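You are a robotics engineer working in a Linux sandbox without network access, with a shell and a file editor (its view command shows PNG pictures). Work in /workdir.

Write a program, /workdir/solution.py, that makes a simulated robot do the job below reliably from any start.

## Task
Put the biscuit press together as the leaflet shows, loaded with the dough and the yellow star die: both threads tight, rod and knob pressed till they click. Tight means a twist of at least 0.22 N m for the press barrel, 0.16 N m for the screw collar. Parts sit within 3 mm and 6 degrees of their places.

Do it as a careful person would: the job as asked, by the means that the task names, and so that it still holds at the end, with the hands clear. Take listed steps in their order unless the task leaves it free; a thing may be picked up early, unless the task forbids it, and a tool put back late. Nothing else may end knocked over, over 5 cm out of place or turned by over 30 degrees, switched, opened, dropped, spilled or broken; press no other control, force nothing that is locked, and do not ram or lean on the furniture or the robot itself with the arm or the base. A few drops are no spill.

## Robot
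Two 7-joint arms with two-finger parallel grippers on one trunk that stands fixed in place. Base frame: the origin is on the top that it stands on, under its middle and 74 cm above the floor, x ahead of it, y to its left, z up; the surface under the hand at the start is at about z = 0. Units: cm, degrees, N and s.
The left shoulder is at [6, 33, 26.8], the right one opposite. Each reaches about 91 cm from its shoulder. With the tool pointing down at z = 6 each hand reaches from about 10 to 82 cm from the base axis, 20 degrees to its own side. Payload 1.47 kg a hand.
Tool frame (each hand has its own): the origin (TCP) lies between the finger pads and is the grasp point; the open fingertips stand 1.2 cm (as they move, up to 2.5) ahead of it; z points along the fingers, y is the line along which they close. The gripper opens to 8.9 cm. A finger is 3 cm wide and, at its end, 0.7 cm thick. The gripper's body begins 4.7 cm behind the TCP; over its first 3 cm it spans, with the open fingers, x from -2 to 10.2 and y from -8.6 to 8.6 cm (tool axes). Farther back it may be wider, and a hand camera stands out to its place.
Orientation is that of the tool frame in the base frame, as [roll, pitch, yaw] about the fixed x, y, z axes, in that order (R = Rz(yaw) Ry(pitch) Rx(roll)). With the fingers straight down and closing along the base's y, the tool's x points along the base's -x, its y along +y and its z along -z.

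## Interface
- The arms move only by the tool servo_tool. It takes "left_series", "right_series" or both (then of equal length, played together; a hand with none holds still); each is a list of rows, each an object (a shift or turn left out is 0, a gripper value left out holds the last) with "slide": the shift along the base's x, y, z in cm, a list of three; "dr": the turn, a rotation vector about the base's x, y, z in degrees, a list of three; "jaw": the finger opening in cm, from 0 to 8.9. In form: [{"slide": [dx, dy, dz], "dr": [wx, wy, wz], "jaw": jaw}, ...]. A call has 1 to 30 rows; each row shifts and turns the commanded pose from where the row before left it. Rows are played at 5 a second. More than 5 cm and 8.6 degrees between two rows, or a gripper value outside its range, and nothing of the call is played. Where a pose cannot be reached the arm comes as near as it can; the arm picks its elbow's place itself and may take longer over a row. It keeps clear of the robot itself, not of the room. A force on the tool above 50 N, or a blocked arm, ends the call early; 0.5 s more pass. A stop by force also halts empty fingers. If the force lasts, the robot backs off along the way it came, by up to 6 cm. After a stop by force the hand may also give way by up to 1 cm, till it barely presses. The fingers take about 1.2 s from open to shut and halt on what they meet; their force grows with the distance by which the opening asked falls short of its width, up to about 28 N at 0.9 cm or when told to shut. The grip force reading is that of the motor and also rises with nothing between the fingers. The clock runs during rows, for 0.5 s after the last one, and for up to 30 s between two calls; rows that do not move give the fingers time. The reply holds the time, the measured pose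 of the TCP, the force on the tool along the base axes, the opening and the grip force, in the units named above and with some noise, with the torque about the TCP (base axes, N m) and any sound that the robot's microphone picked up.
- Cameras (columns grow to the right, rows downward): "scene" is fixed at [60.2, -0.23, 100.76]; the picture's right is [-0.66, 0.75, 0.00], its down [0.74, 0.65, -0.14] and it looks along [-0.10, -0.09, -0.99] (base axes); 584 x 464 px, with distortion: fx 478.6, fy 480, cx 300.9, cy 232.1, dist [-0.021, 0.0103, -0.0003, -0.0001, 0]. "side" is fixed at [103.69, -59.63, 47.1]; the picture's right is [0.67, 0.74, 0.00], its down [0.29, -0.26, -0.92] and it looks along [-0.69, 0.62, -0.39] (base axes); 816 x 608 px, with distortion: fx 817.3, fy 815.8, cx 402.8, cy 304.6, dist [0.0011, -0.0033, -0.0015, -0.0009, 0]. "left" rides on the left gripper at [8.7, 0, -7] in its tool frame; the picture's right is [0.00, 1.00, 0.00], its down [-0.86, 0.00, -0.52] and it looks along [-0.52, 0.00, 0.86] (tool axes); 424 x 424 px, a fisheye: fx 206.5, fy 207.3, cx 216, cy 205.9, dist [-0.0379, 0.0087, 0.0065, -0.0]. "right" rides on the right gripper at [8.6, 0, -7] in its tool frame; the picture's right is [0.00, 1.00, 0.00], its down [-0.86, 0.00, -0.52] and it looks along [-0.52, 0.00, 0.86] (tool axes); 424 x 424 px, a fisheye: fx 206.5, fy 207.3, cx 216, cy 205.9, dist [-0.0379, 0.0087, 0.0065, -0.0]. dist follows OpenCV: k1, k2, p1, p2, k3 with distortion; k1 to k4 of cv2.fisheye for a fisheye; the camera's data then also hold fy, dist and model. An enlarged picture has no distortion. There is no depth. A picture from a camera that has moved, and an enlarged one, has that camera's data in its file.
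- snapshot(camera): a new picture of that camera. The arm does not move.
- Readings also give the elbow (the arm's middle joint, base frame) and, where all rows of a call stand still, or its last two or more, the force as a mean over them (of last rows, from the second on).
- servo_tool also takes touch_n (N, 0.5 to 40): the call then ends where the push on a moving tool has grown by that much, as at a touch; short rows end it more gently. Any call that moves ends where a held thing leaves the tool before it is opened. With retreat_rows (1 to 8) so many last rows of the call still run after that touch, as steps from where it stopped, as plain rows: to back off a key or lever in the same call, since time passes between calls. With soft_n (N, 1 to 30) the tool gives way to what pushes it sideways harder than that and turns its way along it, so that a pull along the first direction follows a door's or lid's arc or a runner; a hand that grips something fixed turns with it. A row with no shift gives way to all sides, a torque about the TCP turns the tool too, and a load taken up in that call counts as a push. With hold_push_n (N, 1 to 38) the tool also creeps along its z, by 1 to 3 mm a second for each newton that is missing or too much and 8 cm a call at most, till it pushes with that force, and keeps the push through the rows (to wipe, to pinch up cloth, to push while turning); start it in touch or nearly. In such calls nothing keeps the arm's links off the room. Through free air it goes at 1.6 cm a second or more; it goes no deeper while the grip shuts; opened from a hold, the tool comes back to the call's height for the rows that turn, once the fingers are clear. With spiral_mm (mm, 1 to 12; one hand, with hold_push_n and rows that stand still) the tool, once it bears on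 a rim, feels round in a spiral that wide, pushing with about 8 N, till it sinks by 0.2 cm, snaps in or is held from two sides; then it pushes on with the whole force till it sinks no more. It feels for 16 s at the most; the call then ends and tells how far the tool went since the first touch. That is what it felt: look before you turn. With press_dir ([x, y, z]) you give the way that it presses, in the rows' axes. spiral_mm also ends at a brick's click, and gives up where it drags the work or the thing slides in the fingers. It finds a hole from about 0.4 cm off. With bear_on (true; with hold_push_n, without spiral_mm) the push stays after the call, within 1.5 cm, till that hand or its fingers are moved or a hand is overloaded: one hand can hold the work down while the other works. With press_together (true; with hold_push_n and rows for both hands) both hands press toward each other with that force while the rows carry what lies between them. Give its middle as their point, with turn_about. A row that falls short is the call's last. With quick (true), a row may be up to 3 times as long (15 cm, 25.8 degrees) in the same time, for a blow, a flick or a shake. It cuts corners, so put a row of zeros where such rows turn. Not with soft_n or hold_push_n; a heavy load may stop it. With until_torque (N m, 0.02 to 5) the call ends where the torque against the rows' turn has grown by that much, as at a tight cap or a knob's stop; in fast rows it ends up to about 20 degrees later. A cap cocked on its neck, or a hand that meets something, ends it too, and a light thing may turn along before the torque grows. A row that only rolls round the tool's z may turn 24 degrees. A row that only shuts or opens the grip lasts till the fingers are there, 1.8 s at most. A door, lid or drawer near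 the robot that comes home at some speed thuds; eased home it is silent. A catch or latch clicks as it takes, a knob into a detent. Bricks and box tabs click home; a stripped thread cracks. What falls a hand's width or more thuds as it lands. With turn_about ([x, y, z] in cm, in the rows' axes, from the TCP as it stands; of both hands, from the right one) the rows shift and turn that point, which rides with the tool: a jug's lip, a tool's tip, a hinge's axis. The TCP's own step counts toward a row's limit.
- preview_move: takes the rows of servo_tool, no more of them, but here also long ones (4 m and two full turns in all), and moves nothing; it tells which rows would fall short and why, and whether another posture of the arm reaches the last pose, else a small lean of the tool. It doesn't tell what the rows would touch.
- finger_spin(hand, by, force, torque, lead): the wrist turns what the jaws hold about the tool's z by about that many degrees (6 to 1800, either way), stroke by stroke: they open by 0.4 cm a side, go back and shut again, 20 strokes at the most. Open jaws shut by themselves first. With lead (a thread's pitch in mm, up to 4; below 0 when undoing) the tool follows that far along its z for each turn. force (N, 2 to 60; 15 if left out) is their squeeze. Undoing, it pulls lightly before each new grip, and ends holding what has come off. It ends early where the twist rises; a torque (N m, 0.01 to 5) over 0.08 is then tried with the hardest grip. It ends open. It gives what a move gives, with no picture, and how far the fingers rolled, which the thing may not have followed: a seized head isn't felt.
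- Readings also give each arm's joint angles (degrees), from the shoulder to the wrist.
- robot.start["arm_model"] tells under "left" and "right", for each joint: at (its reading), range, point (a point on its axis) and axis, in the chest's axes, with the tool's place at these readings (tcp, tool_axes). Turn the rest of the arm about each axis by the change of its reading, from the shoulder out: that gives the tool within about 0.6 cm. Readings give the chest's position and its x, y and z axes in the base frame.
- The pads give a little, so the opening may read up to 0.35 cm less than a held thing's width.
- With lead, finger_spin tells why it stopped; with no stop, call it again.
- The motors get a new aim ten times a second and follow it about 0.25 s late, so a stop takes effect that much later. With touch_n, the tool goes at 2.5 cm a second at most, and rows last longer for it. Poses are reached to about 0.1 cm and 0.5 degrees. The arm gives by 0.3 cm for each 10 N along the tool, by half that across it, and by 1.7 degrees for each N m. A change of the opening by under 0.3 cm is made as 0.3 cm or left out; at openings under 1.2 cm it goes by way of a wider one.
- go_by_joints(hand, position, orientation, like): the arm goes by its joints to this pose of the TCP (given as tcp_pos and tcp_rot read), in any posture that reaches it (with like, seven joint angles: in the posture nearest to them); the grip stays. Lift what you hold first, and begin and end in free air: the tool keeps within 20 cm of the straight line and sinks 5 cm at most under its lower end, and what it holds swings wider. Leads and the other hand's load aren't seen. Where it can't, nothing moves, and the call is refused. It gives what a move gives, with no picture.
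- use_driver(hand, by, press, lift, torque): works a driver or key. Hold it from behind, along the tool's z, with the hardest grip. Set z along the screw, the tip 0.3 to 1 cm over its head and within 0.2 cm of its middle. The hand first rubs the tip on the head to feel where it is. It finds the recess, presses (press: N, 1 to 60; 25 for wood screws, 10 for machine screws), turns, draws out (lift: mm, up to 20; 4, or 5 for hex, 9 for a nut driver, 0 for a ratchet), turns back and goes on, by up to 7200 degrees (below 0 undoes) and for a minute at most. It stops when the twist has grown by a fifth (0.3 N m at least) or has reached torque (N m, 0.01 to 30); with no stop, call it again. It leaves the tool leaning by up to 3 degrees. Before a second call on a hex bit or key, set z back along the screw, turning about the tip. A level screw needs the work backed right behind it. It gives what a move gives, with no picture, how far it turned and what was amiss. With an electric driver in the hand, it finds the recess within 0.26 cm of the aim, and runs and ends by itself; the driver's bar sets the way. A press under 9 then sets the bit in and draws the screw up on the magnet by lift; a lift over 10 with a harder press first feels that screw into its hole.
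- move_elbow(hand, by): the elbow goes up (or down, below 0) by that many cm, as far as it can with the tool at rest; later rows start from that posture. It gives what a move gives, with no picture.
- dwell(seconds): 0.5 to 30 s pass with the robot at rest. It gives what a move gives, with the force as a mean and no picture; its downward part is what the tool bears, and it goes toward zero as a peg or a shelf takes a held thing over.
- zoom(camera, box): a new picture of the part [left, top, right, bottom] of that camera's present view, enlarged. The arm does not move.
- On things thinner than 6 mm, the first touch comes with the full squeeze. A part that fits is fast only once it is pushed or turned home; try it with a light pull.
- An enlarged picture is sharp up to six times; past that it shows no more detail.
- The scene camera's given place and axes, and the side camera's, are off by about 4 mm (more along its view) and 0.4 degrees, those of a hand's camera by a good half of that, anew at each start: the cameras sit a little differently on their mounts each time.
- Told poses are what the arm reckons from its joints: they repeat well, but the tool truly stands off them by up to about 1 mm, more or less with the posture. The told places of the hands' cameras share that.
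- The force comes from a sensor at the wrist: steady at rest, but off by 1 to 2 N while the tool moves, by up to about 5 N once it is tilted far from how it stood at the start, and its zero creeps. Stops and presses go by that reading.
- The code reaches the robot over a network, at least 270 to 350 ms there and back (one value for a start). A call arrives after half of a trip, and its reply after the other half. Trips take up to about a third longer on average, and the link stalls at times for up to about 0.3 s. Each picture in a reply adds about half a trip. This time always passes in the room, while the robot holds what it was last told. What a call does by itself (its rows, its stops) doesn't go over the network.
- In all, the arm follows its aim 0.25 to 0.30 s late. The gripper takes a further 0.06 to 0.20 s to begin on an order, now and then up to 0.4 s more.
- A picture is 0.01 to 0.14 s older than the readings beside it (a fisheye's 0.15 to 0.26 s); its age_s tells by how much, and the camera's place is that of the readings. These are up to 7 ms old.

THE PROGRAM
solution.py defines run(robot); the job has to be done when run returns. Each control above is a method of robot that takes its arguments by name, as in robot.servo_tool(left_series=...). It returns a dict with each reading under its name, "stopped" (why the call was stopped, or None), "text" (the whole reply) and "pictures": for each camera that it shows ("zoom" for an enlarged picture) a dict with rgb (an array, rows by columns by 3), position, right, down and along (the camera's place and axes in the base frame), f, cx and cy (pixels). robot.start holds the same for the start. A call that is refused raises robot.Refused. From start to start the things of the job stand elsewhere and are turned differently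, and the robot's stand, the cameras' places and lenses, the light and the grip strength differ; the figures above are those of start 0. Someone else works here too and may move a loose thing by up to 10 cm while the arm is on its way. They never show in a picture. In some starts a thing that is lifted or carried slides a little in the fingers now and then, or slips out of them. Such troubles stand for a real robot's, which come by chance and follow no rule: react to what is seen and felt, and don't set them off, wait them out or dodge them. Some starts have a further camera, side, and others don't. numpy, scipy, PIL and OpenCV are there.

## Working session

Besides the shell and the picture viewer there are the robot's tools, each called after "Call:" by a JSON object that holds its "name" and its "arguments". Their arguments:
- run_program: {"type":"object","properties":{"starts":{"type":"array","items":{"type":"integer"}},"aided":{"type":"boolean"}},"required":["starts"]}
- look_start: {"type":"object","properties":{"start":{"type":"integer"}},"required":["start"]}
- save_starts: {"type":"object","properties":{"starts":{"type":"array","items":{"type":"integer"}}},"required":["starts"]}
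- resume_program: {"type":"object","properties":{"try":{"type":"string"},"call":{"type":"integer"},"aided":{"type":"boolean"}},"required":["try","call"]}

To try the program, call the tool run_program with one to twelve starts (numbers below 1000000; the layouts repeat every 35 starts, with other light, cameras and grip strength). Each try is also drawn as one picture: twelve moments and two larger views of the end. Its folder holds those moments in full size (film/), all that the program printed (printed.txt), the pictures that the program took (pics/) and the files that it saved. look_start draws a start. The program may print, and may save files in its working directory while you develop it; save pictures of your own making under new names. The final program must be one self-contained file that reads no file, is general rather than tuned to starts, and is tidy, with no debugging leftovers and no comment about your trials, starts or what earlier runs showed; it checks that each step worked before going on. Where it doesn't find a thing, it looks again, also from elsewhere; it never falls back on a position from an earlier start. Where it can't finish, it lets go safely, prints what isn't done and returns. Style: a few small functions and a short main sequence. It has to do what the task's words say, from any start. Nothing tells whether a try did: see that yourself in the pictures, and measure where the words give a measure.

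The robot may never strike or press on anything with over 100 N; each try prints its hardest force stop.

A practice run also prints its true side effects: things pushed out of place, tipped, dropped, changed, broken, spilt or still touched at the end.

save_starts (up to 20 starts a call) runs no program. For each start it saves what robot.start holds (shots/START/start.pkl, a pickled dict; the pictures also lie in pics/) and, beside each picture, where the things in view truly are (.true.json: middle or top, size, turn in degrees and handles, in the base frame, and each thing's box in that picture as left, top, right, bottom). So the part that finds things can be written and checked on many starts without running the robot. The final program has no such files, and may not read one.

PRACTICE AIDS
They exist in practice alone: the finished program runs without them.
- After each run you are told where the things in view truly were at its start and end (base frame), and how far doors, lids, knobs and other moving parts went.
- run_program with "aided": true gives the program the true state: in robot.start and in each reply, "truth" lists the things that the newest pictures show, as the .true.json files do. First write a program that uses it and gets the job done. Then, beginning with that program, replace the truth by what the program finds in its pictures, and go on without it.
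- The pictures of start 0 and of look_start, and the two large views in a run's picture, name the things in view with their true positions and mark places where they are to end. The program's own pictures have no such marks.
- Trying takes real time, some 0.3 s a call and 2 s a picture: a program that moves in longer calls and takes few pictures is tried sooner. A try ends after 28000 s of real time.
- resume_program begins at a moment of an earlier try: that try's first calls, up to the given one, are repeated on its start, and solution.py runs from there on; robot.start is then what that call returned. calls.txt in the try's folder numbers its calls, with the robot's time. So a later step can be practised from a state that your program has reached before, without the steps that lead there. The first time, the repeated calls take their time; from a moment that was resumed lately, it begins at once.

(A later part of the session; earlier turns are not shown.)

```bash
cd /workdir && wc -l p1_geo.py p2_see.py p3_arm.py p4_job.py dbg.py && cat p1_geo.py
```

```text
  222 p1_geo.py
  284 p2_see.py
  304 p3_arm.py
  719 p4_job.py
   99 dbg.py
 1628 total
"""Assembles the biscuit press. Units are cm, degrees and N; poses are 4 x 4 matrices."""
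from collections import namedtuple
from functools import cache
from itertools import pairwise, product

import cv2
import numpy as np
from scipy.spatial.distance import cdist
from scipy.spatial.transform import Rotation

X, Y, Z = np.eye(3)


class Setback(Exception):
    """A step went wrong in a way that a fresh look and another attempt may mend."""


# ---------------------------------------------------------------- geometry

def unit(v):
    return np.asarray(v, float) / np.linalg.norm(v)


def heading(azimuth, tilt=90):
    a, t = np.radians([azimuth, tilt])
    return np.array([np.cos(a) * np.sin(t), np.sin(a) * np.sin(t), np.cos(t)])


def angle(a, b):
    return np.degrees(np.arccos(np.clip(unit(a) @ unit(b), -1, 1)))


def frame(origin, z=Z, x=(1, 1e-3, 2e-3)):
    y = unit(np.cross(z, x))
    return np.vstack([np.c_[np.cross(y, unit(z)), y, unit(z), origin], [0, 0, 0, 1]])


def shift(v):
    return frame(v, Z, X)


def turn(degrees, about=(0, 0, 0)):
    """Turn by a rotation vector about a point."""
    pose = np.eye(4)
    pose[:3, :3] = Rotation.from_rotvec(degrees, degrees=True).as_matrix()
    pose[:3, 3] = about - pose[:3, :3] @ about
    return pose


def swing(a, b, about):
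    """The shortest turn about a point that takes one direction to another."""
    return turn(unit(np.cross(a, b) + 1e-9) * angle(a, b), about)


def turn_between(a, b):
    return Rotation.from_matrix(b[:3, :3] @ a[:3, :3].T).as_rotvec(degrees=True)


def to_world(pose, points):
    return np.asarray(points, float) @ pose[:3, :3].T + pose[:3, 3]


def to_local(pose, points):
    return (points - pose[:3, 3]) @ pose[:3, :3]


class Round:
    """A solid of revolution about z, made of coloured stretches from one (r, z) to the next."""

    def __init__(self, stretches, colours):
        self.stretches, self.colours = np.array(stretches, float), np.array(colours)
        self.corners = np.unique(self.stretches.reshape(-1, 2), axis=0)
        self.radius, self.height = self.corners.max(0)
        self.middle = Z * self.height / 2
        self.reach = np.hypot(self.radius, self.height / 2)
        self.colour = "red" if "red" in colours else colours[-1]
        self.mark = Z * self.stretches[self.colours == self.colour, :, 1].mean()

    def cast(self, eye, rays):
        """How many ray lengths away each ray meets the surface, and the colour there."""
        start = self.stretches[:, 0]
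        dr, dz = (self.stretches[:, 1] - start).T
        dz = np.where(abs(dz) < 1e-3, 1e-3, dz)
        r0, r1 = start[:, 0] + dr / dz * (eye[2] - start[:, 1]), dr / dz * rays[:, 2:]
        a = (rays[:, :2] ** 2).sum(1)[:, None] - r1 ** 2 + 1e-12
        b = (rays[:, :2] @ eye[:2])[:, None] - r0 * r1
        square = b * b - a * (eye[:2] @ eye[:2] - r0 ** 2)
        t = (-b + np.sqrt(abs(square)) * [[[-1]], [[1]]]) / a
        along = (eye[2] + t * rays[:, 2:] - start[:, 1]) / dz
        t = np.where((square > 0) & (t > 0) & (abs(along - .5) <= .5), t, np.inf).min(0)
        return t.min(1), self.colours[t.argmin(1)]

    def edges(self, eye, step):
        """Points and tangents along the rims and the two side contours."""
        points, tangents = [], []
        for r, z in self.corners[self.corners[:, 0] > 0]:
            a = np.linspace(0, 2 * np.pi, max(10, int(6.3 * r / step)), endpoint=False)
            points.append(np.c_[r * np.cos(a), r * np.sin(a), 0 * a + z])
            tangents.append(np.c_[-np.sin(a), np.cos(a), 0 * a])
        for (r0, z0), (r1, z1) in self.stretches:
            if z1 - z0 < step:
                continue
            graze = (r0 + (r1 - r0) / (z1 - z0) * (eye[2] - z0)) / (np.hypot(*eye[:2]) + 1e-6)
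            for side in (-1, 1) if abs(graze) < 1 else ():
                out = heading(np.degrees(np.arctan2(eye[1], eye[0]) + side * np.arccos(graze)))
                line = out * (r1 - r0) + Z * (z1 - z0)
                part = np.arange(step / 2, z1 - z0, step)[:, None] / (z1 - z0)
                points.append(out * r0 + Z * z0 + part * line)
                tangents.append(np.tile(unit(line), (len(part), 1)))
        return np.vstack(points), np.vstack(tangents)

    def distance(self, points):
        """Distance to the outer surface, below 0 inside."""
        r, z = np.hypot(points[:, :1], points[:, 1:2]), points[:, 2:]
        walls = self.stretches[self.stretches[:, 1, 1] > self.stretches[:, 0, 1]]
        gaps = np.array([r - walls[:, :, 0].mean(1), np.maximum(walls[:, 0, 1] - z, z - walls[:, 1, 1])])
        return (np.linalg.norm(gaps.clip(0), axis=0) + gaps.max(0).clip(None, 0)).min(1)


def lathe(outline, colours):
    return Round(list(zip(outline, outline[1:])), np.resize(colours.split(), len(outline) - 1))


def stack(heights):
    """The named parts on one axis, each at its height."""
    return Round(np.vstack([SHAPES[name].stretches + [0, z] for name, z in heights.items()]),
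                 np.concatenate([SHAPES[name].colours for name in heights]))


class Box:
    """A box between two corners."""

    def __init__(self, low, high, colour="board"):
        self.low, self.high = np.sort([low, high], axis=0).astype(float)
        self.colour, self.colours = colour, np.array([colour])
        self.middle = self.mark = (self.low + self.high) / 2
        self.reach = np.linalg.norm(self.high - self.middle)

    def cast(self, eye, rays):
        t = (np.array([self.low, self.high])[:, None] - eye) / (rays + 1e-9)
        near, far = t.min(0).max(1), t.max(0).min(1)
        return np.where((near < far) & (near > 0), near, np.inf), self.colours.repeat(len(rays))

    def edges(self, eye=None, step=1.0):
        points, tangents = [], []
        for k in range(3):
            lines = [np.linspace(a, b, 2 + (i == k) * int((b - a) / step))
                     for i, (a, b) in enumerate(zip(self.low, self.high))]
            points += product(*lines)
            tangents += [np.eye(3)[k]] * 4 * len(lines[k])
        return np.array(points), np.array(tangents)

    def distance(self, points):
        gaps = np.maximum(self.low - points, points - self.high)
        return np.linalg.norm(gaps.clip(0), axis=1) + gaps.max(1).clip(None, 0)


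class Balls:
    """Balls about points."""

    def __init__(self, centres, radii):
        self.centres, self.radii, self.middle = centres, radii, centres.mean(0)
        self.reach = (np.linalg.norm(centres - self.middle, axis=1) + radii).max()

    def cast(self, eye, rays):
        t = rays @ (self.centres - eye).T / (rays ** 2).sum(1)[:, None]
        miss = np.linalg.norm(eye + t[..., None] * rays[:, None] - self.centres, axis=2)
        return np.where((miss < self.radii) & (t > 0), t, np.inf).min(1), None

    def distance(self, points):
        return (cdist(points, self.centres) - self.radii).min(1)


class Thing:
    """A shape at a pose."""

    def __init__(self, shape, pose, score=0.0):
        self.shape, self.pose, self.score = shape, pose, score
        self.foot, self.axis = pose[:3, 3], pose[:3, 2]
        self.middle = to_world(pose, shape.middle)

    def moved(self, motion):
        return Thing(self.shape, motion @ self.pose, self.score)

    def cast(self, eye, rays):
        return self.shape.cast(to_local(self.pose, eye), rays @ self.pose[:3, :3])

    def distance(self, points):
        return self.shape.distance(to_local(self.pose, points))


# ---------------------------------------------------------------- what there is

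DIE = [(0, 0), (2.4, 0), (2.5, .1), (2.5, .6), (2.4, .7), (0, .7)]
SHAPES = {
    "leaflet": Box((-30.5, -21, -.3), (0, 21, 0), "white"),
    "board": Box((-12.5, -9.5, 0), (12.5, 9.5, 1)),
    "peg": lathe([(0, 0), (.45, 0), (.45, 2), (0, 2)], "board"),
    "socket": lathe([(0, 0), (1.4, 0), (1.4, 2.4), (.69, 2.4), (.69, 0)], "board"),
    "die": lathe(DIE, "yellow"),
    "blue die": lathe(DIE, "blue"),
    "pink die": lathe(DIE, "pink"),
    "barrel": lathe([(2.2, 0), (2.5, 0), (2.5, 1.8), (2.5, 8.7), (2.5, 10.5), (2.2, 10.5), (2.2, 8.7),
                     (2.2, 1.8), (2.2, 0)], "white white glass red red red glass white"),
    "ring": lathe([(2, 0), (3.6, 0), (3.6, .25), (2.9, 1.4), (2.9, 3.4), (2.7, 3.4), (2.55, 3.25),
                   (2.55, 1.4), (2, 1.4), (2, 0)], "red"),
    "collar": lathe([(2.55, 0), (2.9, 0), (2.9, 1.8), (1.2, 1.8), (1.2, 2.5), (.56, 2.5), (.56, 1.4),
                     (2.55, 1.4), (2.55, 0)], "red"),
    "knob": lathe([(.4, 0), (1.05, 0), (1.05, 1.6), (2, 1.6), (2, 2.6), (1.2, 3.1), (0, 3.2), (0, 1.3),
                   (.4, 1.3), (.4, 0)], "red"),
    "piston": lathe([(0, 0), (2.02, 0), (2.15, .13), (2.15, 1.2), (1, 1.2), (1, 3.6), (.72, 3.6),
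                     (.52, 3.4), (.52, 2), (0, 2)], "white"),
    "dough": lathe([(0, 0), (1.85, 0), (2.05, .2), (2.05, 6), (1.85, 6.2), (0, 6.2)], "dough"),
    "spring": lathe([(0, 0), (.95, 0), (.95, 5.6), (0, 5.6)], "coil"),
    "rod": lathe([(0, 0), (.5, 0), (.5, 9.2), (.35, 9.2), (.35, 10.5), (0, 10.5)], "any any metal any metal"),
}
# The rod is a mirror: upright it takes the table's colour, lying down it shines but for its flanks.
STANDING_ROD = stack({"socket": 0, "rod": 0})
LYING_ROD = lathe([(0, 0), (.43, 0), (.43, 9.2), (.28, 9.2), (.28, 10.5), (0, 10.5)], "metal")
# The tilts in which a part can come to rest, the likeliest first; all others only stand upright.
RESTS = {"barrel": (90, 0, 180), "collar": (0, 18, 180, 90), "knob": (0, 180, 60, 90), "piston": (0, 22, 110, 180),
         "dough": (0, 90), "spring": (0, 90), "rod": (0, 90), "die": (0, 90, 20, 55)}
```

```bash
cd /workdir && cat p2_see.py
```

```text
# ---------------------------------------------------------------- seeing

# Each colour is bounded by lines p * violet + q * cool > limit, measured from the table's own tint.
COLOURS = {
    "red": [(1, 0, .35), (0, -1, 0)],
    "pink": [(1, 0, .28), (0, 1, .04), (.8, -1, 0)],
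    "blue": [(0, 1, .62)],
    "yellow": [(-1, 0, .3)],
    "dough": [(-3, 0, .15), (1, 0, -.3)],
    "white": [(0, 1, .3), (0, -1, -.62), (-1, 0, -.3)],
    "metal": [(0, 1, .27), (-1, 0, -.35)],
    "coil": [(2, 1, .36), (-1, 0, -.35)],
    "wood": [(0, -1, -.2), (0, 1, -.2), (1, 0, -.12), (-1, 0, -.12)],
    "board": [(0, 2, .15), (0, -1, -.28)],
}
TABLE = np.array([(8, -58, -1), (70, 52, 9)])    # where things may be
WAYS = 8                                        # edge directions told apart
LAYER = {colour: WAYS + k for k, colour in enumerate(COLOURS)}


def chroma(rgb):
    r, g, b = np.log(rgb + 4).transpose(2, 0, 1)
    return np.array([r + b - 2 * g, b - r])


def table_tint(rgb):
    violet, cool = chroma(cv2.GaussianBlur(rgb.astype(np.float32), (0, 0), 1.5))
    wood = (abs(violet + .13) < .12) & (abs(cool + .5) < .25)
    return np.array([np.median(violet[wood]), np.percentile(cool[wood], 40)])


def colour_map(rgb, tint, name, scale):
    violet, cool = chroma(rgb) - tint[:, None, None]
    margin = np.min([p * violet + q * cool - limit for p, q, limit in COLOURS[name]], axis=0)
    share = (.5 + margin / .16).clip(0, 1).astype(np.float32)
    if name == "coil" and scale > 8:            # grey and finely striped, with the gaps filled in
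        disc = cv2.getStructuringElement(cv2.MORPH_ELLIPSE, (int(.7 * scale + 1.5) | 1,) * 2)
        shade = np.log(rgb + 8)
        stripes = np.linalg.norm(shade - cv2.GaussianBlur(shade, (0, 0), max(.06 * scale, 1.2)), axis=2)
        share, stripes = (cv2.morphologyEx(m, cv2.MORPH_CLOSE, disc) for m in (share, stripes))
        share = np.minimum(share, (cv2.morphologyEx(stripes, cv2.MORPH_OPEN, disc) * 14 - .5).clip(0))
    return share


class View:
    """An undistorted picture of what lies round a point, and what hides things in it."""

    def __init__(self, picture, tint, point, screens=(), slack=(.03, .03)):
        self.axes = np.array([picture["right"], picture["down"], picture["along"]])
        self.eye, self.f = np.array(picture["position"]), picture["f"]
        self.centre = np.array([picture["cx"], picture["cy"]])
        self.screens, self.slack = screens, np.array(slack)
        self.scale = self.f / (self.axes[2] @ (point - self.eye))
        self.rgb = cv2.GaussianBlur(picture["rgb"].astype(np.float32), (0, 0), .7)
        self.shrink = min(1, 10 / self.scale)
        self.coil = colour_map(self.rgb, tint, "coil", self.scale)
        small, coil = (cv2.GaussianBlur(cv2.resize(m, None, fx=self.shrink, fy=self.shrink,
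                                                   interpolation=cv2.INTER_AREA), (0, 0), .5)
                       for m in (self.rgb, self.coil))
        gx, gy = (cv2.Sobel(np.log(small + 8), -1, *k) / 8 for k in ((1, 0), (0, 1)))
        ways = [np.linalg.norm(gx * np.cos(a) + gy * np.sin(a), axis=2) for a in np.arange(WAYS) * np.pi / WAYS]
        ways = (ways - .6 * np.roll(ways, WAYS // 2, axis=0)).clip(0) ** 2
        hues = [coil if c == "coil" else colour_map(small, tint, c, 0) for c in COLOURS]
        self.layers = np.array([*(ways / (ways + .035 ** 2)), *hues], np.float32)

    def pixels(self, points):
        local = (points - self.eye) @ self.axes.T
        return self.f * local[..., :2] / local[..., 2:] + self.centre

    def rays(self, pixels):
        return np.c_[(pixels - self.centre) / self.f, np.ones(len(pixels))] @ self.axes

    def at_height(self, pixels, z):
        rays = self.rays(np.atleast_2d(pixels))
        return self.eye + rays * (z - self.eye[2]) / rays[:, 2:]

    def shows(self, points, screens):
        """Which of the points are in the picture with none of the screens in front of them."""
        pixels = self.pixels(points)
        shown = ((pixels > 2) & (pixels < np.array(self.rgb.shape[1::-1]) - 3)).all(1)
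        for thing in screens:
            shown &= thing.cast(self.eye, points - self.eye)[0] > 1 - .06 * self.scale / self.f
        return shown

    def before(self, thing):
        """The other things that may stand in front of this one."""
        sight = unit(thing.middle - self.eye)
        return [other for other in self.screens if other.shape is not thing.shape and
                np.linalg.norm(np.cross(other.middle - self.eye, sight)) < other.shape.reach + thing.shape.reach]

    def table_top(self):
        """The outline, in pixels, of all the wood that the picture shows."""
        wood = cv2.erode(np.uint8(self.layers[LAYER["wood"]] > .5), np.ones((7, 7)))
        _, labels, stats, _ = cv2.connectedComponentsWithStats(cv2.dilate(wood, np.ones((7, 7))))
        large = np.flatnonzero(stats[:, cv2.CC_STAT_AREA] > wood.sum() / 10)
        pixels = cv2.findNonZero(np.uint8(np.isin(labels, large) & (labels > 0)))
        return np.zeros((1, 2)) if pixels is None else cv2.convexHull(pixels)[:, 0] / self.shrink

    def edges(self, thing, step):
        """The thing's visible edge points, their pixels and the edges' normals in the picture."""
        points, tangents = thing.shape.edges(to_local(thing.pose, self.eye), step)
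        points, tangents = to_world(thing.pose, points), tangents @ thing.pose[:3, :3].T
        shown = self.shows(points, [thing, *self.before(thing)])
        pixels = self.pixels(points[shown])
        normals = (self.pixels(points[shown] + .01 * tangents[shown]) - pixels) @ [[0, 1], [-1, 0]]
        return points[shown], pixels, normals / (np.linalg.norm(normals, axis=1)[:, None] + 1e-9)

    def match(self, thing, within=0.0):
        """The thing slid level, by that many cm at most, to where it looks most like the picture."""
        shape, home = thing.shape, self.pixels(thing.middle)
        _, rim, normals = self.edges(thing, shape.reach / 8)
        way = np.round(np.arctan2(normals[:, 1], normals[:, 0]) * WAYS / np.pi).astype(int) % WAYS
        grid = home + (np.mgrid[-13:14, -13:14].reshape(2, -1).T * shape.reach / 11
                       * self.f / (self.axes[2] @ (thing.middle - self.eye)))
        depth, colour = thing.cast(self.eye, self.rays(grid))
        inside = np.isfinite(depth)
        beside = cv2.dilate(inside.reshape(27, 27).astype(np.uint8), np.ones((3, 3))).ravel() > inside
        depth[~inside] = self.axes[2] @ (thing.middle - self.eye)
        shown = self.shows(self.eye + self.rays(grid) * depth[:, None], self.before(thing))
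        tinted = inside & shown & np.isin(colour, list(COLOURS))
        if len(rim) < 8:
            return Thing(shape, thing.pose)
        span = int(within * self.scale * self.shrink)
        steps = np.mgrid[-span:span + 1, -span:span + 1].reshape(2, -1).T

        def mean(layer, pixels, default=0.0):
            u, v = np.round((pixels.T + .5) * self.shrink - .5).astype(int)
            height, width = self.layers.shape[1:]
            index = ((layer * height + v) * width + u)[:, None] + steps @ [1, width]
            return (self.layers.take(index, mode="clip").sum(0) + 2 * default) / (len(u) + 2)

        hue = (mean(np.array([LAYER[c] for c in colour[tinted]], int), grid[tinted], .7)
               - .6 * mean(LAYER[shape.colour], grid[beside & shown]))
        edge = hue if shape.colour == "coil" else mean(way, rim)
        scores = np.sqrt(edge.clip(0) * hue.clip(0)) * min(1, 2 * shown[inside].mean() if inside.any() else 0)
        best = scores.argmax()
        place = self.at_height(home + steps[best] / self.shrink, thing.middle[2])[0]
        return Thing(shape, shift(place - thing.middle) @ thing.pose, float(scores[best]))

    def misfit(self, thing, within):
        """For each edge point: how far off the picture's edge lies, and how much that counts."""
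        points, pixels, normals = self.edges(thing, thing.shape.reach / 20)
        if len(points) == 0:
            return points, pixels, normals, np.zeros(0), np.zeros(0)
        image = 5 * self.coil if thing.shape.colour == "coil" else np.sqrt(self.rgb)
        span = max(within * self.scale, 2.0)
        offsets = np.linspace(-span, span, 21)
        ahead, behind = (cv2.remap(image, np.float32(pixels[:, None] + (offsets + s)[:, None] * normals[:, None]),
                                   None, cv2.INTER_LINEAR, borderMode=cv2.BORDER_REPLICATE)
                         for s in np.array([1, -1]) * max(span / 10, 1))
        contrast = np.linalg.norm(np.atleast_3d(ahead - behind), axis=2)
        peak = (contrast[:, 1:-1] >= np.maximum(contrast[:, :-2], contrast[:, 2:])) * contrast[:, 1:-1]
        best = (np.sqrt(peak) * np.exp(-(offsets[1:-1] / span) ** 2)).argmax(1)
        before, top, after = (contrast[np.arange(len(best)), best + k] for k in range(3))
        fine = ((after - before) / (2 * (2 * top - before - after) + 1e-6)).clip(-1, 1)
        off, noise = offsets[best + 1] + fine * span / 10, max(span / 3, .7)
        sure = 1 - 1 / (1 + (peak.max(1).clip(None, top) / .5) ** 2)
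        return points, pixels, normals, off, np.sqrt(sure / (noise ** 2 + off ** 2) * min(1, 100 / len(off)))

    def offset(self, thing, within):
        """Like misfit, for the thing as a whole."""
        found, home = self.match(thing, within), self.pixels(thing.middle)
        weight = np.full(2, found.score * 10 / self.scale)
        return np.tile(thing.middle, (2, 1)), np.tile(home, (2, 1)), np.eye(2), self.pixels(found.middle) - home, weight


def fit(thing, views, loose=(1, 1, 1, 15, 15, 15), within=.5):
    """The thing shifted and turned so that its edges lie on those of all the views.

    Each view may be off sideways, downward and in scale by its own slack.
    """
    sigma = np.r_[loose, np.ravel([[*view.slack, .015] for view in views])]
    state, first = np.zeros(len(sigma)), thing
    for span in [None, *np.geomspace(max(.4, thing.shape.reach / 14), .08, 8)]:
        rows, gaps = [np.diag(1 / sigma)], [-state / sigma]
        for k, view in enumerate(views):
            own = slice(6 + 3 * k, 9 + 3 * k)
            slips = np.c_[view.axes[:2].T, view.eye - thing.middle]
            seen = thing.moved(shift(slips @ state[own]))
            points, pixels, normals, off, weight = view.misfit(seen, span) if span else view.offset(seen, within)
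            pull = np.c_[normals * view.f, -((pixels - view.centre) * normals).sum(1)] @ view.axes
            pull /= (points - view.eye) @ view.axes[2:].T
            row = np.zeros((len(points), len(sigma)))
            row[:, :6], row[:, own] = np.c_[pull, np.radians(np.cross(points - seen.middle, pull))], pull @ slips
            rows.append(row * weight[:, None])
            gaps.append(off * weight)
        state += np.linalg.lstsq(np.vstack(rows), np.concatenate(gaps), rcond=None)[0]
        thing = first.moved(shift(state[:3]) @ turn(state[3:6], first.middle))
    thing.score = np.mean([view.match(thing.moved(shift(slip[:2] @ view.axes[:2])), .11).score
                           for view, slip in zip(views, state[6:].reshape(-1, 3))])
    return thing


def polish(thing, view, pivots, steps=(8, 4)):
    """The thing swung about its middle, and slid a little, for as long as it matches better."""
    thing = view.match(thing, .5)
    for step in steps:
        for _ in range(4):
            best = max((view.match(thing.moved(turn(sign * step * pivot, thing.middle)), .4)
                        for pivot in pivots for sign in (-1, 1)), key=score)
            if best.score < thing.score + .005:
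                break
            thing = best
    return thing


def score(thing):
    return thing.score


def outline(thing, step=.7):
    return to_world(thing.pose, thing.shape.edges(9 * X, step)[0])


def end_for_end(thing):
    return thing.moved(turn(180 * thing.pose[:3, 0], thing.middle))


def rest_poses(name, shape, tilt):
    """The thing at that tilt, turned every way, at the height where it is likely to rest."""
    if name == "leaflet":
        return [Thing(shape, turn(a * Z) @ turn(60.5 * Y)) for a in range(-9, 10, 3)]
    if name == "board":
        return [Thing(shape, turn(a * Z)) for a in range(-28, 29, 4)]
    if name == "rod" and tilt == 0:
        return [Thing(STANDING_ROD, shift(Z))]
    shape = LYING_ROD if name == "rod" else shape
    floors = {"press": [0], "die": [.5] if tilt else [2, .5], "blue die": [2], "pink die": [2]}.get(name, [.5])
    things = [Thing(shape, frame(0 * Z, heading(a, tilt))) for a in range(0, 360, 15 if tilt % 180 else 360)]
    return [thing.moved(shift(Z * (floor - outline(thing)[:, 2].min()))) for thing, floor in product(things, floors)]


def blobs(view, shape, count, screens=()):
    """The points on the table where the shape's colour gathers most, in patches of about its size."""
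    share = view.layers[LAYER[shape.colour]]
    pixels = (np.mgrid[:share.shape[0], :share.shape[1]][::-1].reshape(2, -1).T + .5) / view.shrink - .5
    places = view.at_height(pixels, 2.0)
    top = cv2.fillConvexPoly(np.zeros(share.shape), np.int32(view.table_top() * view.shrink), 1).ravel()
    within = top * ((places > TABLE[0]) & (places < TABLE[1])).all(1)
    size = getattr(shape, "radius", shape.reach / 1.5) * view.scale * view.shrink
    share = (cv2.GaussianBlur(share * within.reshape(share.shape), (0, 0), .6 * size, borderType=cv2.BORDER_CONSTANT)
             - isinstance(shape, Round) * cv2.GaussianBlur(share, (0, 0), 2 * size))
    peaks = np.flatnonzero((share == cv2.dilate(share, np.ones((int(size) + 2,) * 2))) & (share > .08))
    places = places[peaks[np.argsort(-share.flat[peaks])]]
    return places[view.shows(view.at_height(view.pixels(places), 0), screens)][:count]


def search(poses, view, point, within):
    """The best match among the poses, each with its colour about where the point is seen."""
    pixel, marks = view.pixels(point), [to_world(thing.pose, thing.shape.mark) for thing in poses]
    return max((view.match(thing.moved(shift(view.at_height(pixel, mark[2])[0] - mark)), within)
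                for thing, mark in zip(poses, marks)), key=score)


def recognise(name, shape, views, point, within=2.5):
    """The thing with its colour near that point, resting in the way that fits the views best."""
    view, tilts, fits = views[-1], RESTS.get(name, (0,)), []
    found = [search(rest_poses(name, shape, tilt), view, point, within) for tilt in tilts]
    for rank, (thing, tilt) in enumerate(zip(found, tilts)):
        if thing.score < max(map(score, found)) - .25:
            continue
        sway = .01, .01, .01
        if thing.shape is LYING_ROD:            # its thin end shows best in the first view, which is the steepest
            thing = max((polish(way, views[0], [Z], (8, 4, 2)) for way in (thing, end_for_end(thing))), key=score)
            sway = .5, .5, 3
        elif tilt % 180:
            thing, sway = polish(thing, view, [Z, unit(np.cross(Z, thing.axis))]), (8, 8, 8)
        elif name == "die" and len(views) > 1:  # it may lean a little, which takes two views to tell
            sway = 12, 12, .01
            thing = fit(thing, views, (1, 1, .7, *sway))
        fits.append((fit(thing, views, (1, 1, .7, *sway)), .03 * rank + .03 * (rank > 1)))
    return max(fits, key=lambda found: found[0].score - found[1])[0]


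def find_flat(name, view):
    """Fits of the leaflet or a board, one for each patch of its colour, the best first."""
    shape, found = SHAPES[name], []
    for point in blobs(view, shape, 3):
        best = max((search(rest_poses(name, shape, 0), view, point + np.r_[step, 0] * shape.reach / 3,
                           1 + shape.reach / 4) for step in product((-1, 0, 1), repeat=2)), key=score)
        found.append(fit(polish(best, view, [Z], (1,)), [view], (2, 2, .01, .01, .01, 3)))
    return sorted(found, key=score, reverse=True)
```

```bash
cd /workdir && cat p3_arm.py
```

```text
# ---------------------------------------------------------------- the robot

SIDE = {"left": 1, "right": -1}
OTHER = {"left": "right", "right": "left"}
WIDE = 8.9
CHANCE = np.random.default_rng(0)               # so that a second attempt need not repeat the first
PAD = 1.55                                      # half a finger's width


def fingertip(jaw):
    """How far the fingertips stand ahead of the TCP at that opening."""
    return np.sqrt(5.47 ** 2 - (jaw / 2 - .95) ** 2) - 3


def gripper(pose, jaw):
    """The gripper as boxes; the first six are its fingers."""
    y, z = jaw / 2, fingertip(jaw)
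    boxes = [Box((-PAD, s * (y + a), z - b), (PAD, s * (y + c), z - d)) for s in (-1, 1)
             for a, b, c, d in ((0, 4.4, .7, 0), (.7, 4.4, 1.3, 1.1), (0, 6.5, 2.8, 3.6))]
    boxes += [Box((-2, -y - 4.4, -9), (2.8, y + 4.4, -4.6)), Box((-3.8, -4.5, -15), (3.8, 4.5, -8.5)),
              Box((-5.5, -1.6, -12.3), (-3.2, 1.6, -8.5)), Box((7.5, -1.6, -10.4), (11.1, 1.6, -6.8)),
              Box((3.7, -1, -13), (8.5, 1, -9))]
    return [Thing(box, pose) for box in boxes]


@cache
def gripper_points(jaw):
    """Points all over the gripper's surface, in the tool's frame."""
    points = []
    for k, part in enumerate(gripper(np.eye(4), jaw)):
        box, step = part.shape, .8 if k < 6 else 1.3
        grid = np.array([*product(*(np.linspace(a, b, 2 + int((b - a) / step)) for a, b in zip(box.low, box.high)))])
        points.append(grid[box.distance(grid) > -1e-6])
    return np.vstack(points)


def clearance(points, things, radii=0.0):
    """The least gap between balls at the points and the things, as far as it is under 4 cm."""
    gaps = [4.0]
    for thing in things:
        near = np.linalg.norm(points - thing.middle, axis=1) - radii < thing.shape.reach + 4
        if near.any():
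            gaps.append((thing.distance(points[near]) - (radii + 0 * near)[near]).min())
    return min(gaps)


def camera_pose(picture):
    return frame(picture["position"], picture["along"], picture["right"])


class Arm:
    """One arm's kinematics and bulk."""

    def __init__(self, start, hand):
        model, self.side = start["arm_model"][hand], SIDE[hand]
        chest = np.vstack([np.c_[np.transpose(start["chest axes"]), start["chest position"]], [0, 0, 0, 1]])
        self.zero, (self.low, self.high) = np.array(model["at"]), np.transpose(model["range"])
        self.points, self.axes = to_world(chest, model["point"]), np.array(model["axis"]) @ chest[:3, :3].T
        self.tool = chest @ frame(model["tcp"], model["tool_axes"][2], model["tool_axes"][0])

    def forward(self, joints):
        """The tool's pose, and a point and the direction of each joint's axis."""
        turns = Rotation.from_rotvec(self.axes * (joints - self.zero)[:, None], degrees=True).as_matrix()
        pose, points, axes = np.eye(4), [], []
        for point, axis, rotation in zip(self.points, self.axes, turns):
            points.append(pose[:3, :3] @ point + pose[:3, 3])
            axes.append(pose[:3, :3] @ axis)
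            pose[:3, :3] = pose[:3, :3] @ rotation
            pose[:3, 3] = points[-1] - pose[:3, :3] @ point
        return pose @ self.tool, np.array(points), np.array(axes)

    def inverse(self, goal, joints):
        """Joints that reach the goal with the third left as it is, or None."""
        joints = np.array(joints, float)
        for _ in range(20):
            pose, points, axes = self.forward(joints)
            error = np.r_[(goal - pose)[:3, 3] / 30, np.radians(turn_between(pose, goal))]
            if abs(error).max() < .002:
                joints[::2] = (joints[::2] + 180) % 360 - 180
                return joints if (joints > self.low + 8).all() and (joints < self.high - 8).all() else None
            slopes = np.vstack([np.cross(axes, pose[:3, 3] - points).T / 30, axes.T]) * [1, 1, 0, 1, 1, 1, 1]
            step = slopes.T @ np.linalg.solve(slopes @ slopes.T + 1e-4 * np.eye(6), error)
            joints += np.degrees(step) * min(1, .6 / abs(step).max())
        return None

    def postures(self, goal):
        """Joints that reach the goal with room to spare, the easiest first."""
        wrist = to_world(goal, -27 * Z) - self.points[1]
        bearing = np.degrees(np.arctan2(wrist[1], wrist[0])) * self.axes[0, 2]
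        elbows = (0, -30, 30, -15, 15) if np.linalg.norm(wrist) < 73 else ()
        for elbow, (roll, spin) in product(elbows, ((0, 0), (-90, 0), (90, 0), (-90, 140), (90, -140))):
            joints = self.inverse(goal, [bearing, 0, elbow, 110, roll, 70, spin])
            if joints is not None and self.at_ease(joints):
                yield joints

    @staticmethod
    def at_ease(joints):
        return (abs(joints - [40, 0, 0, 97, 0, 86, 0]) < [85, 70, 90, 73, 135, 76, 161]).all()

    def balls(self, joints):
        """Centres and radii of balls that cover the links."""
        pose, p, a = self.forward(joints)
        inner, outer = -7 * self.side * a[1], 8 * self.side * a[5]
        links = [(p[1], p[2], 5.5), (p[3] - 6 * a[3], p[3] + 6 * a[3], 5.5), (p[3], p[5], 5.5), (p[5], p[6], 5),
                 (p[6] - 8 * pose[:3, 2], to_world(pose, -18 * Z), 4.8),
                 (p[1] + inner, p[1] + inner + 14 * unit(p[2] - p[1]), 4.7),
                 (p[5] + outer, p[5] + outer + 16 * unit(p[3] - p[5]), 4)]
        return (np.vstack([np.linspace(start, end, 8) for start, end, _ in links]),
                np.repeat([radius for *_, radius in links], 8))


class Rig:
    """The robot with its newest readings, and what it knows of the things round it."""

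    def __init__(self, robot):
        self.robot, self.reading, self.cameras = robot, robot.start, robot.start["pictures"]
        self.arms = {hand: Arm(robot.start, hand) for hand in SIDE}
        self.tints = {camera: table_tint(picture["rgb"]) for camera, picture in self.cameras.items()}
        self.mounts = {hand: np.linalg.inv(self.pose(hand)) @ camera_pose(self.cameras[hand]) for hand in SIDE}
        self.drift = np.zeros(3)                # how far the scene camera stands off its told place
        self.floors = [Thing(Box((-50, -90, -9), (90, 90, 0)), np.eye(4))]
        self.fixtures, self.wall = [], 46.0
        self.things = {}                        # what is loose on the table, by name
        self.held = {}                          # for a hand, the name of its part and the part in the tool's frame
        self.sounds = ""
        self.setbacks = 0                       # in the present step
        self.built = {"ring": 0.0}              # the parts of the press and their heights

    def call(self, control, **arguments):
        try:
            reply = getattr(self.robot, control)(**arguments)
        except self.robot.Refused as refusal:
            raise Setback(f"{control} was refused: {refusal}") from None
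        if "left_tcp_pos" in reply:
            self.reading = reply
        self.sounds += str(reply.get("heard") or "")
        for hand in list(self.held):
            gone = f"({hand} hand): the held thing left" in str(reply.get("stopped"))
            firm = self.held[hand][0] != "dough"   # the dough is held too lightly for that warning to be trusted
            if gone and firm or self.jaw(hand) < .5 or self.read(hand, "grip_force") < .5:
                raise Setback(f"the {self.held.pop(hand)[0]} slipped from the fingers")
        return reply

    def read(self, hand, name):
        return np.array(self.reading[f"{hand}_{name}"])

    def pose(self, hand):
        rotation = Rotation.from_euler("xyz", self.read(hand, "tcp_rot"), degrees=True).as_matrix()
        return frame(self.read(hand, "tcp_pos"), rotation[:, 2], rotation[:, 0])

    def jaw(self, hand):
        return round(float(self.read(hand, "opening")), 1)

    def load(self, hand):
        return self.held[hand][1].moved(self.pose(hand))

    def tool(self, hand):
        """The gripper and what it holds."""
        return gripper(self.pose(hand), self.jaw(hand)) + ([self.load(hand)] if hand in self.held else [])

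    def tool_points(self, hand):
        """Points all over the gripper and what it holds, in the tool's frame."""
        load = [outline(self.held[hand][1])] if hand in self.held else []
        return np.vstack([gripper_points(self.jaw(hand)), *load])

    def loose(self, without):
        return [thing for name, thing in self.things.items() if name not in without]

    def look(self, camera, points, margin, without=(), slack=(.03, .03)):
        """An enlarged picture of the points and what lies within the margin round them."""
        data, points = self.cameras[camera], np.atleast_2d(points)
        local = to_local(self.pose(camera) @ self.mounts[camera] if camera in SIDE else camera_pose(data), points)
        off = np.linalg.norm(local[:, :2], axis=1) + 1e-6
        spread = np.arctan2(off, local[:, 2]) / off if camera in SIDE else 1 / local[:, 2]
        pixels = data["f"] * spread[:, None] * local[:, :2] + [data["cx"], data["cy"]]
        border = data["f"] * margin / np.linalg.norm(local, axis=1)[:, None]
        low, high, size = (pixels - border).min(0), (pixels + border).max(0), np.array(data["rgb"].shape[1::-1])
        half = size / 2 * np.clip(((high - low) / size).max(), 1 / 6, 1)
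        centre = np.clip((low + high) / 2, half, size - half)
        picture = self.call("zoom", camera=camera, box=[*centre - half, *centre + half])["pictures"]["zoom"]
        picture = {**picture, "position": picture["position"] + self.drift * (camera == "scene")}
        screens = self.loose(without) + self.fixtures[:1] + self.tool("left") + self.tool("right")
        return View(picture, self.tints[camera], points.mean(0), screens, slack)

    def body(self, hand, joints=None):
        joints = self.read(hand, "joint angles") if joints is None else joints
        return Thing(Balls(*self.arms[hand].balls(joints)), np.eye(4))

    def around(self, hand, without=()):
        """All that this arm may run into."""
        return self.floors + self.fixtures + self.loose(without) + self.tool(OTHER[hand]) + [self.body(OTHER[hand])]

    def gap(self, hand, joints, things):
        """The least gap between the things and the arm with its gripper and load."""
        points = to_world(self.arms[hand].forward(joints)[0], self.tool_points(hand))
        return min(self.arm_gap(hand, joints, things), clearance(points, things))

    def arm_gap(self, hand, joints, things):
        centres, radii = self.arms[hand].balls(joints)
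        return clearance(centres, things, radii)

    def posture(self, hand, poses, things):
        """Joints for the first pose from which the arm can go on through the others, or None."""
        for first in self.arms[hand].postures(poses[0]):
            joints = first
            for pose in poses:
                joints = self.arms[hand].inverse(pose, joints)
                if joints is None or not Arm.at_ease(joints) or self.arm_gap(hand, joints, things) < 1.5:
                    break
            else:
                return first
        return None

    def routes(self, hand, start, end):
        """Ways from some joints to others: over all that is loose, or straight, then round by chance."""
        arm = self.arms[hand]
        poses = [arm.forward(joints)[0] for joints in (start, end)]
        hang = max(-(self.tool_points(hand) @ pose[2, :3]).min() for pose in poses)
        safe = max([outline(thing)[:, 2].max() for thing in self.loose(())], default=12) + hang + 2
        far = np.linalg.norm((poses[1] - poses[0])[:2, 3]) > 6
        for spread, height in product([0] + [25] * 8, (safe, 0, 38, 48) if far else (0, safe, 38, 48)):
            up, down = (arm.inverse(shift(Z * (height - pose[2, 3])) @ pose, joints) if height > pose[2, 3] else joints
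                        for pose, joints in zip(poses, (start, end)))
            if up is not None and down is not None:
                via = (up + down) / 2 + CHANCE.uniform(-spread, spread, 7) * [1, 1, 1, 1, 0, 1, 0]
                if not spread or Arm.at_ease(via):
                    stops = [up, via, down] if spread else [up, down]
                    yield [start, *(stop for stop in stops if abs(stop - [start, end]).max(1).min() > 3), end]

    def route(self, hand, end):
        """Joints to pass, from the present ones to the last, on a way through free air."""
        start, things = self.read(hand, "joint angles"), self.around(hand)
        least = min(self.gap(hand, joints, things) for joints in (start, end)) - .3
        for need in (2.5, 1.0):
            for route in self.routes(hand, start, end):
                if all(self.gap(hand, joints, things) > min(need, least) for a, b in pairwise(route)
                       for joints in np.linspace(a, b, 3 + int(abs(b - a).max() / 4))[1:]):
                    return route
        raise Setback("there is no free way for the arm")

    def travel(self, hand, goal, joints=None):
        """Goes to a pose by the joints, round whatever is in the way."""
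        joints = self.posture(hand, [goal], self.around(hand)) if joints is None else joints
        if joints is None:
            raise Setback("a pose is out of reach")
        stops = [stop for a, b in pairwise(self.route(hand, joints))
                 for stop in np.linspace(a, b, 2 + int(abs(b - a).max() / 100))[1:]]
        for stop in stops:
            pose = goal if stop is stops[-1] else self.arms[hand].forward(stop)[0]
            reply = self.call("go_by_joints", hand=hand, position=list(pose[:3, 3]), like=list(stop),
                              orientation=list(Rotation.from_matrix(pose[:3, :3]).as_euler("xyz", degrees=True)))
            if reply["stopped"]:
                raise Setback(reply["stopped"])

    def station(self, hand, height=32):
        """Where the hand waits, out of the scene camera's way."""
        return frame([35, SIDE[hand] * min(38, self.wall - 15 if hand == "left" else 38), height], -Z, X)

    def park(self, hand):
        if abs(self.pose(hand) - self.station(hand)).max() > .5:
            self.travel(hand, self.station(hand))

    def follow(self, hand, poses, **options):
        """Plays a row for each pose; tells why it stopped early, if it did."""
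        rows = [{"slide": list((b - a)[:3, 3]), "dr": list(turn_between(a, b))}
                for a, b in pairwise([self.pose(hand), *poses])]
        for k in range(0, len(rows), 30):
            stopped = self.call("servo_tool", **{f"{hand}_series": rows[k:k + 30]}, **options)["stopped"]
            if stopped:
                return stopped
        return None

    def feel(self, hand, goal, pace, **options):
        """Goes straight to a pose, by that many cm a row; tells why it stopped early, if it did."""
        start = self.pose(hand)
        slide, spin = (goal - start)[:3, 3], turn_between(start, goal)
        count = 1 + int(max(np.linalg.norm(slide) / pace, np.linalg.norm(spin) / 6))
        return self.follow(hand, [shift(slide * part) @ turn(spin * part, start[:3, 3]) @ start
                                  for part in np.linspace(0, 1, count + 1)[1:]], **options)

    def move(self, hand, goal, pace=2.0, **options):
        stopped = self.feel(hand, goal, pace, **options)
        if stopped:
            raise Setback(stopped)

    def slide(self, hand, by, pace=2.0):
        self.move(hand, shift(by) @ self.pose(hand), pace)

    def back_off(self, hand, by):
        self.slide(hand, -by * self.pose(hand)[:3, 2])

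    def set_jaw(self, hand, jaw):
        self.call("servo_tool", **{f"{hand}_series": [{"jaw": float(min(jaw, WIDE))}, {}, {}, {}]})

    def let_go(self, hand):
        del self.held[hand]
        self.set_jaw(hand, self.jaw(hand) + 2.4)

    def wrench(self, hand):
        """The force on the resting tool, and the torque about its TCP."""
        self.call("dwell", seconds=.5)
        return np.array([self.read(hand, "ft_force"), self.read(hand, "moment")])
```

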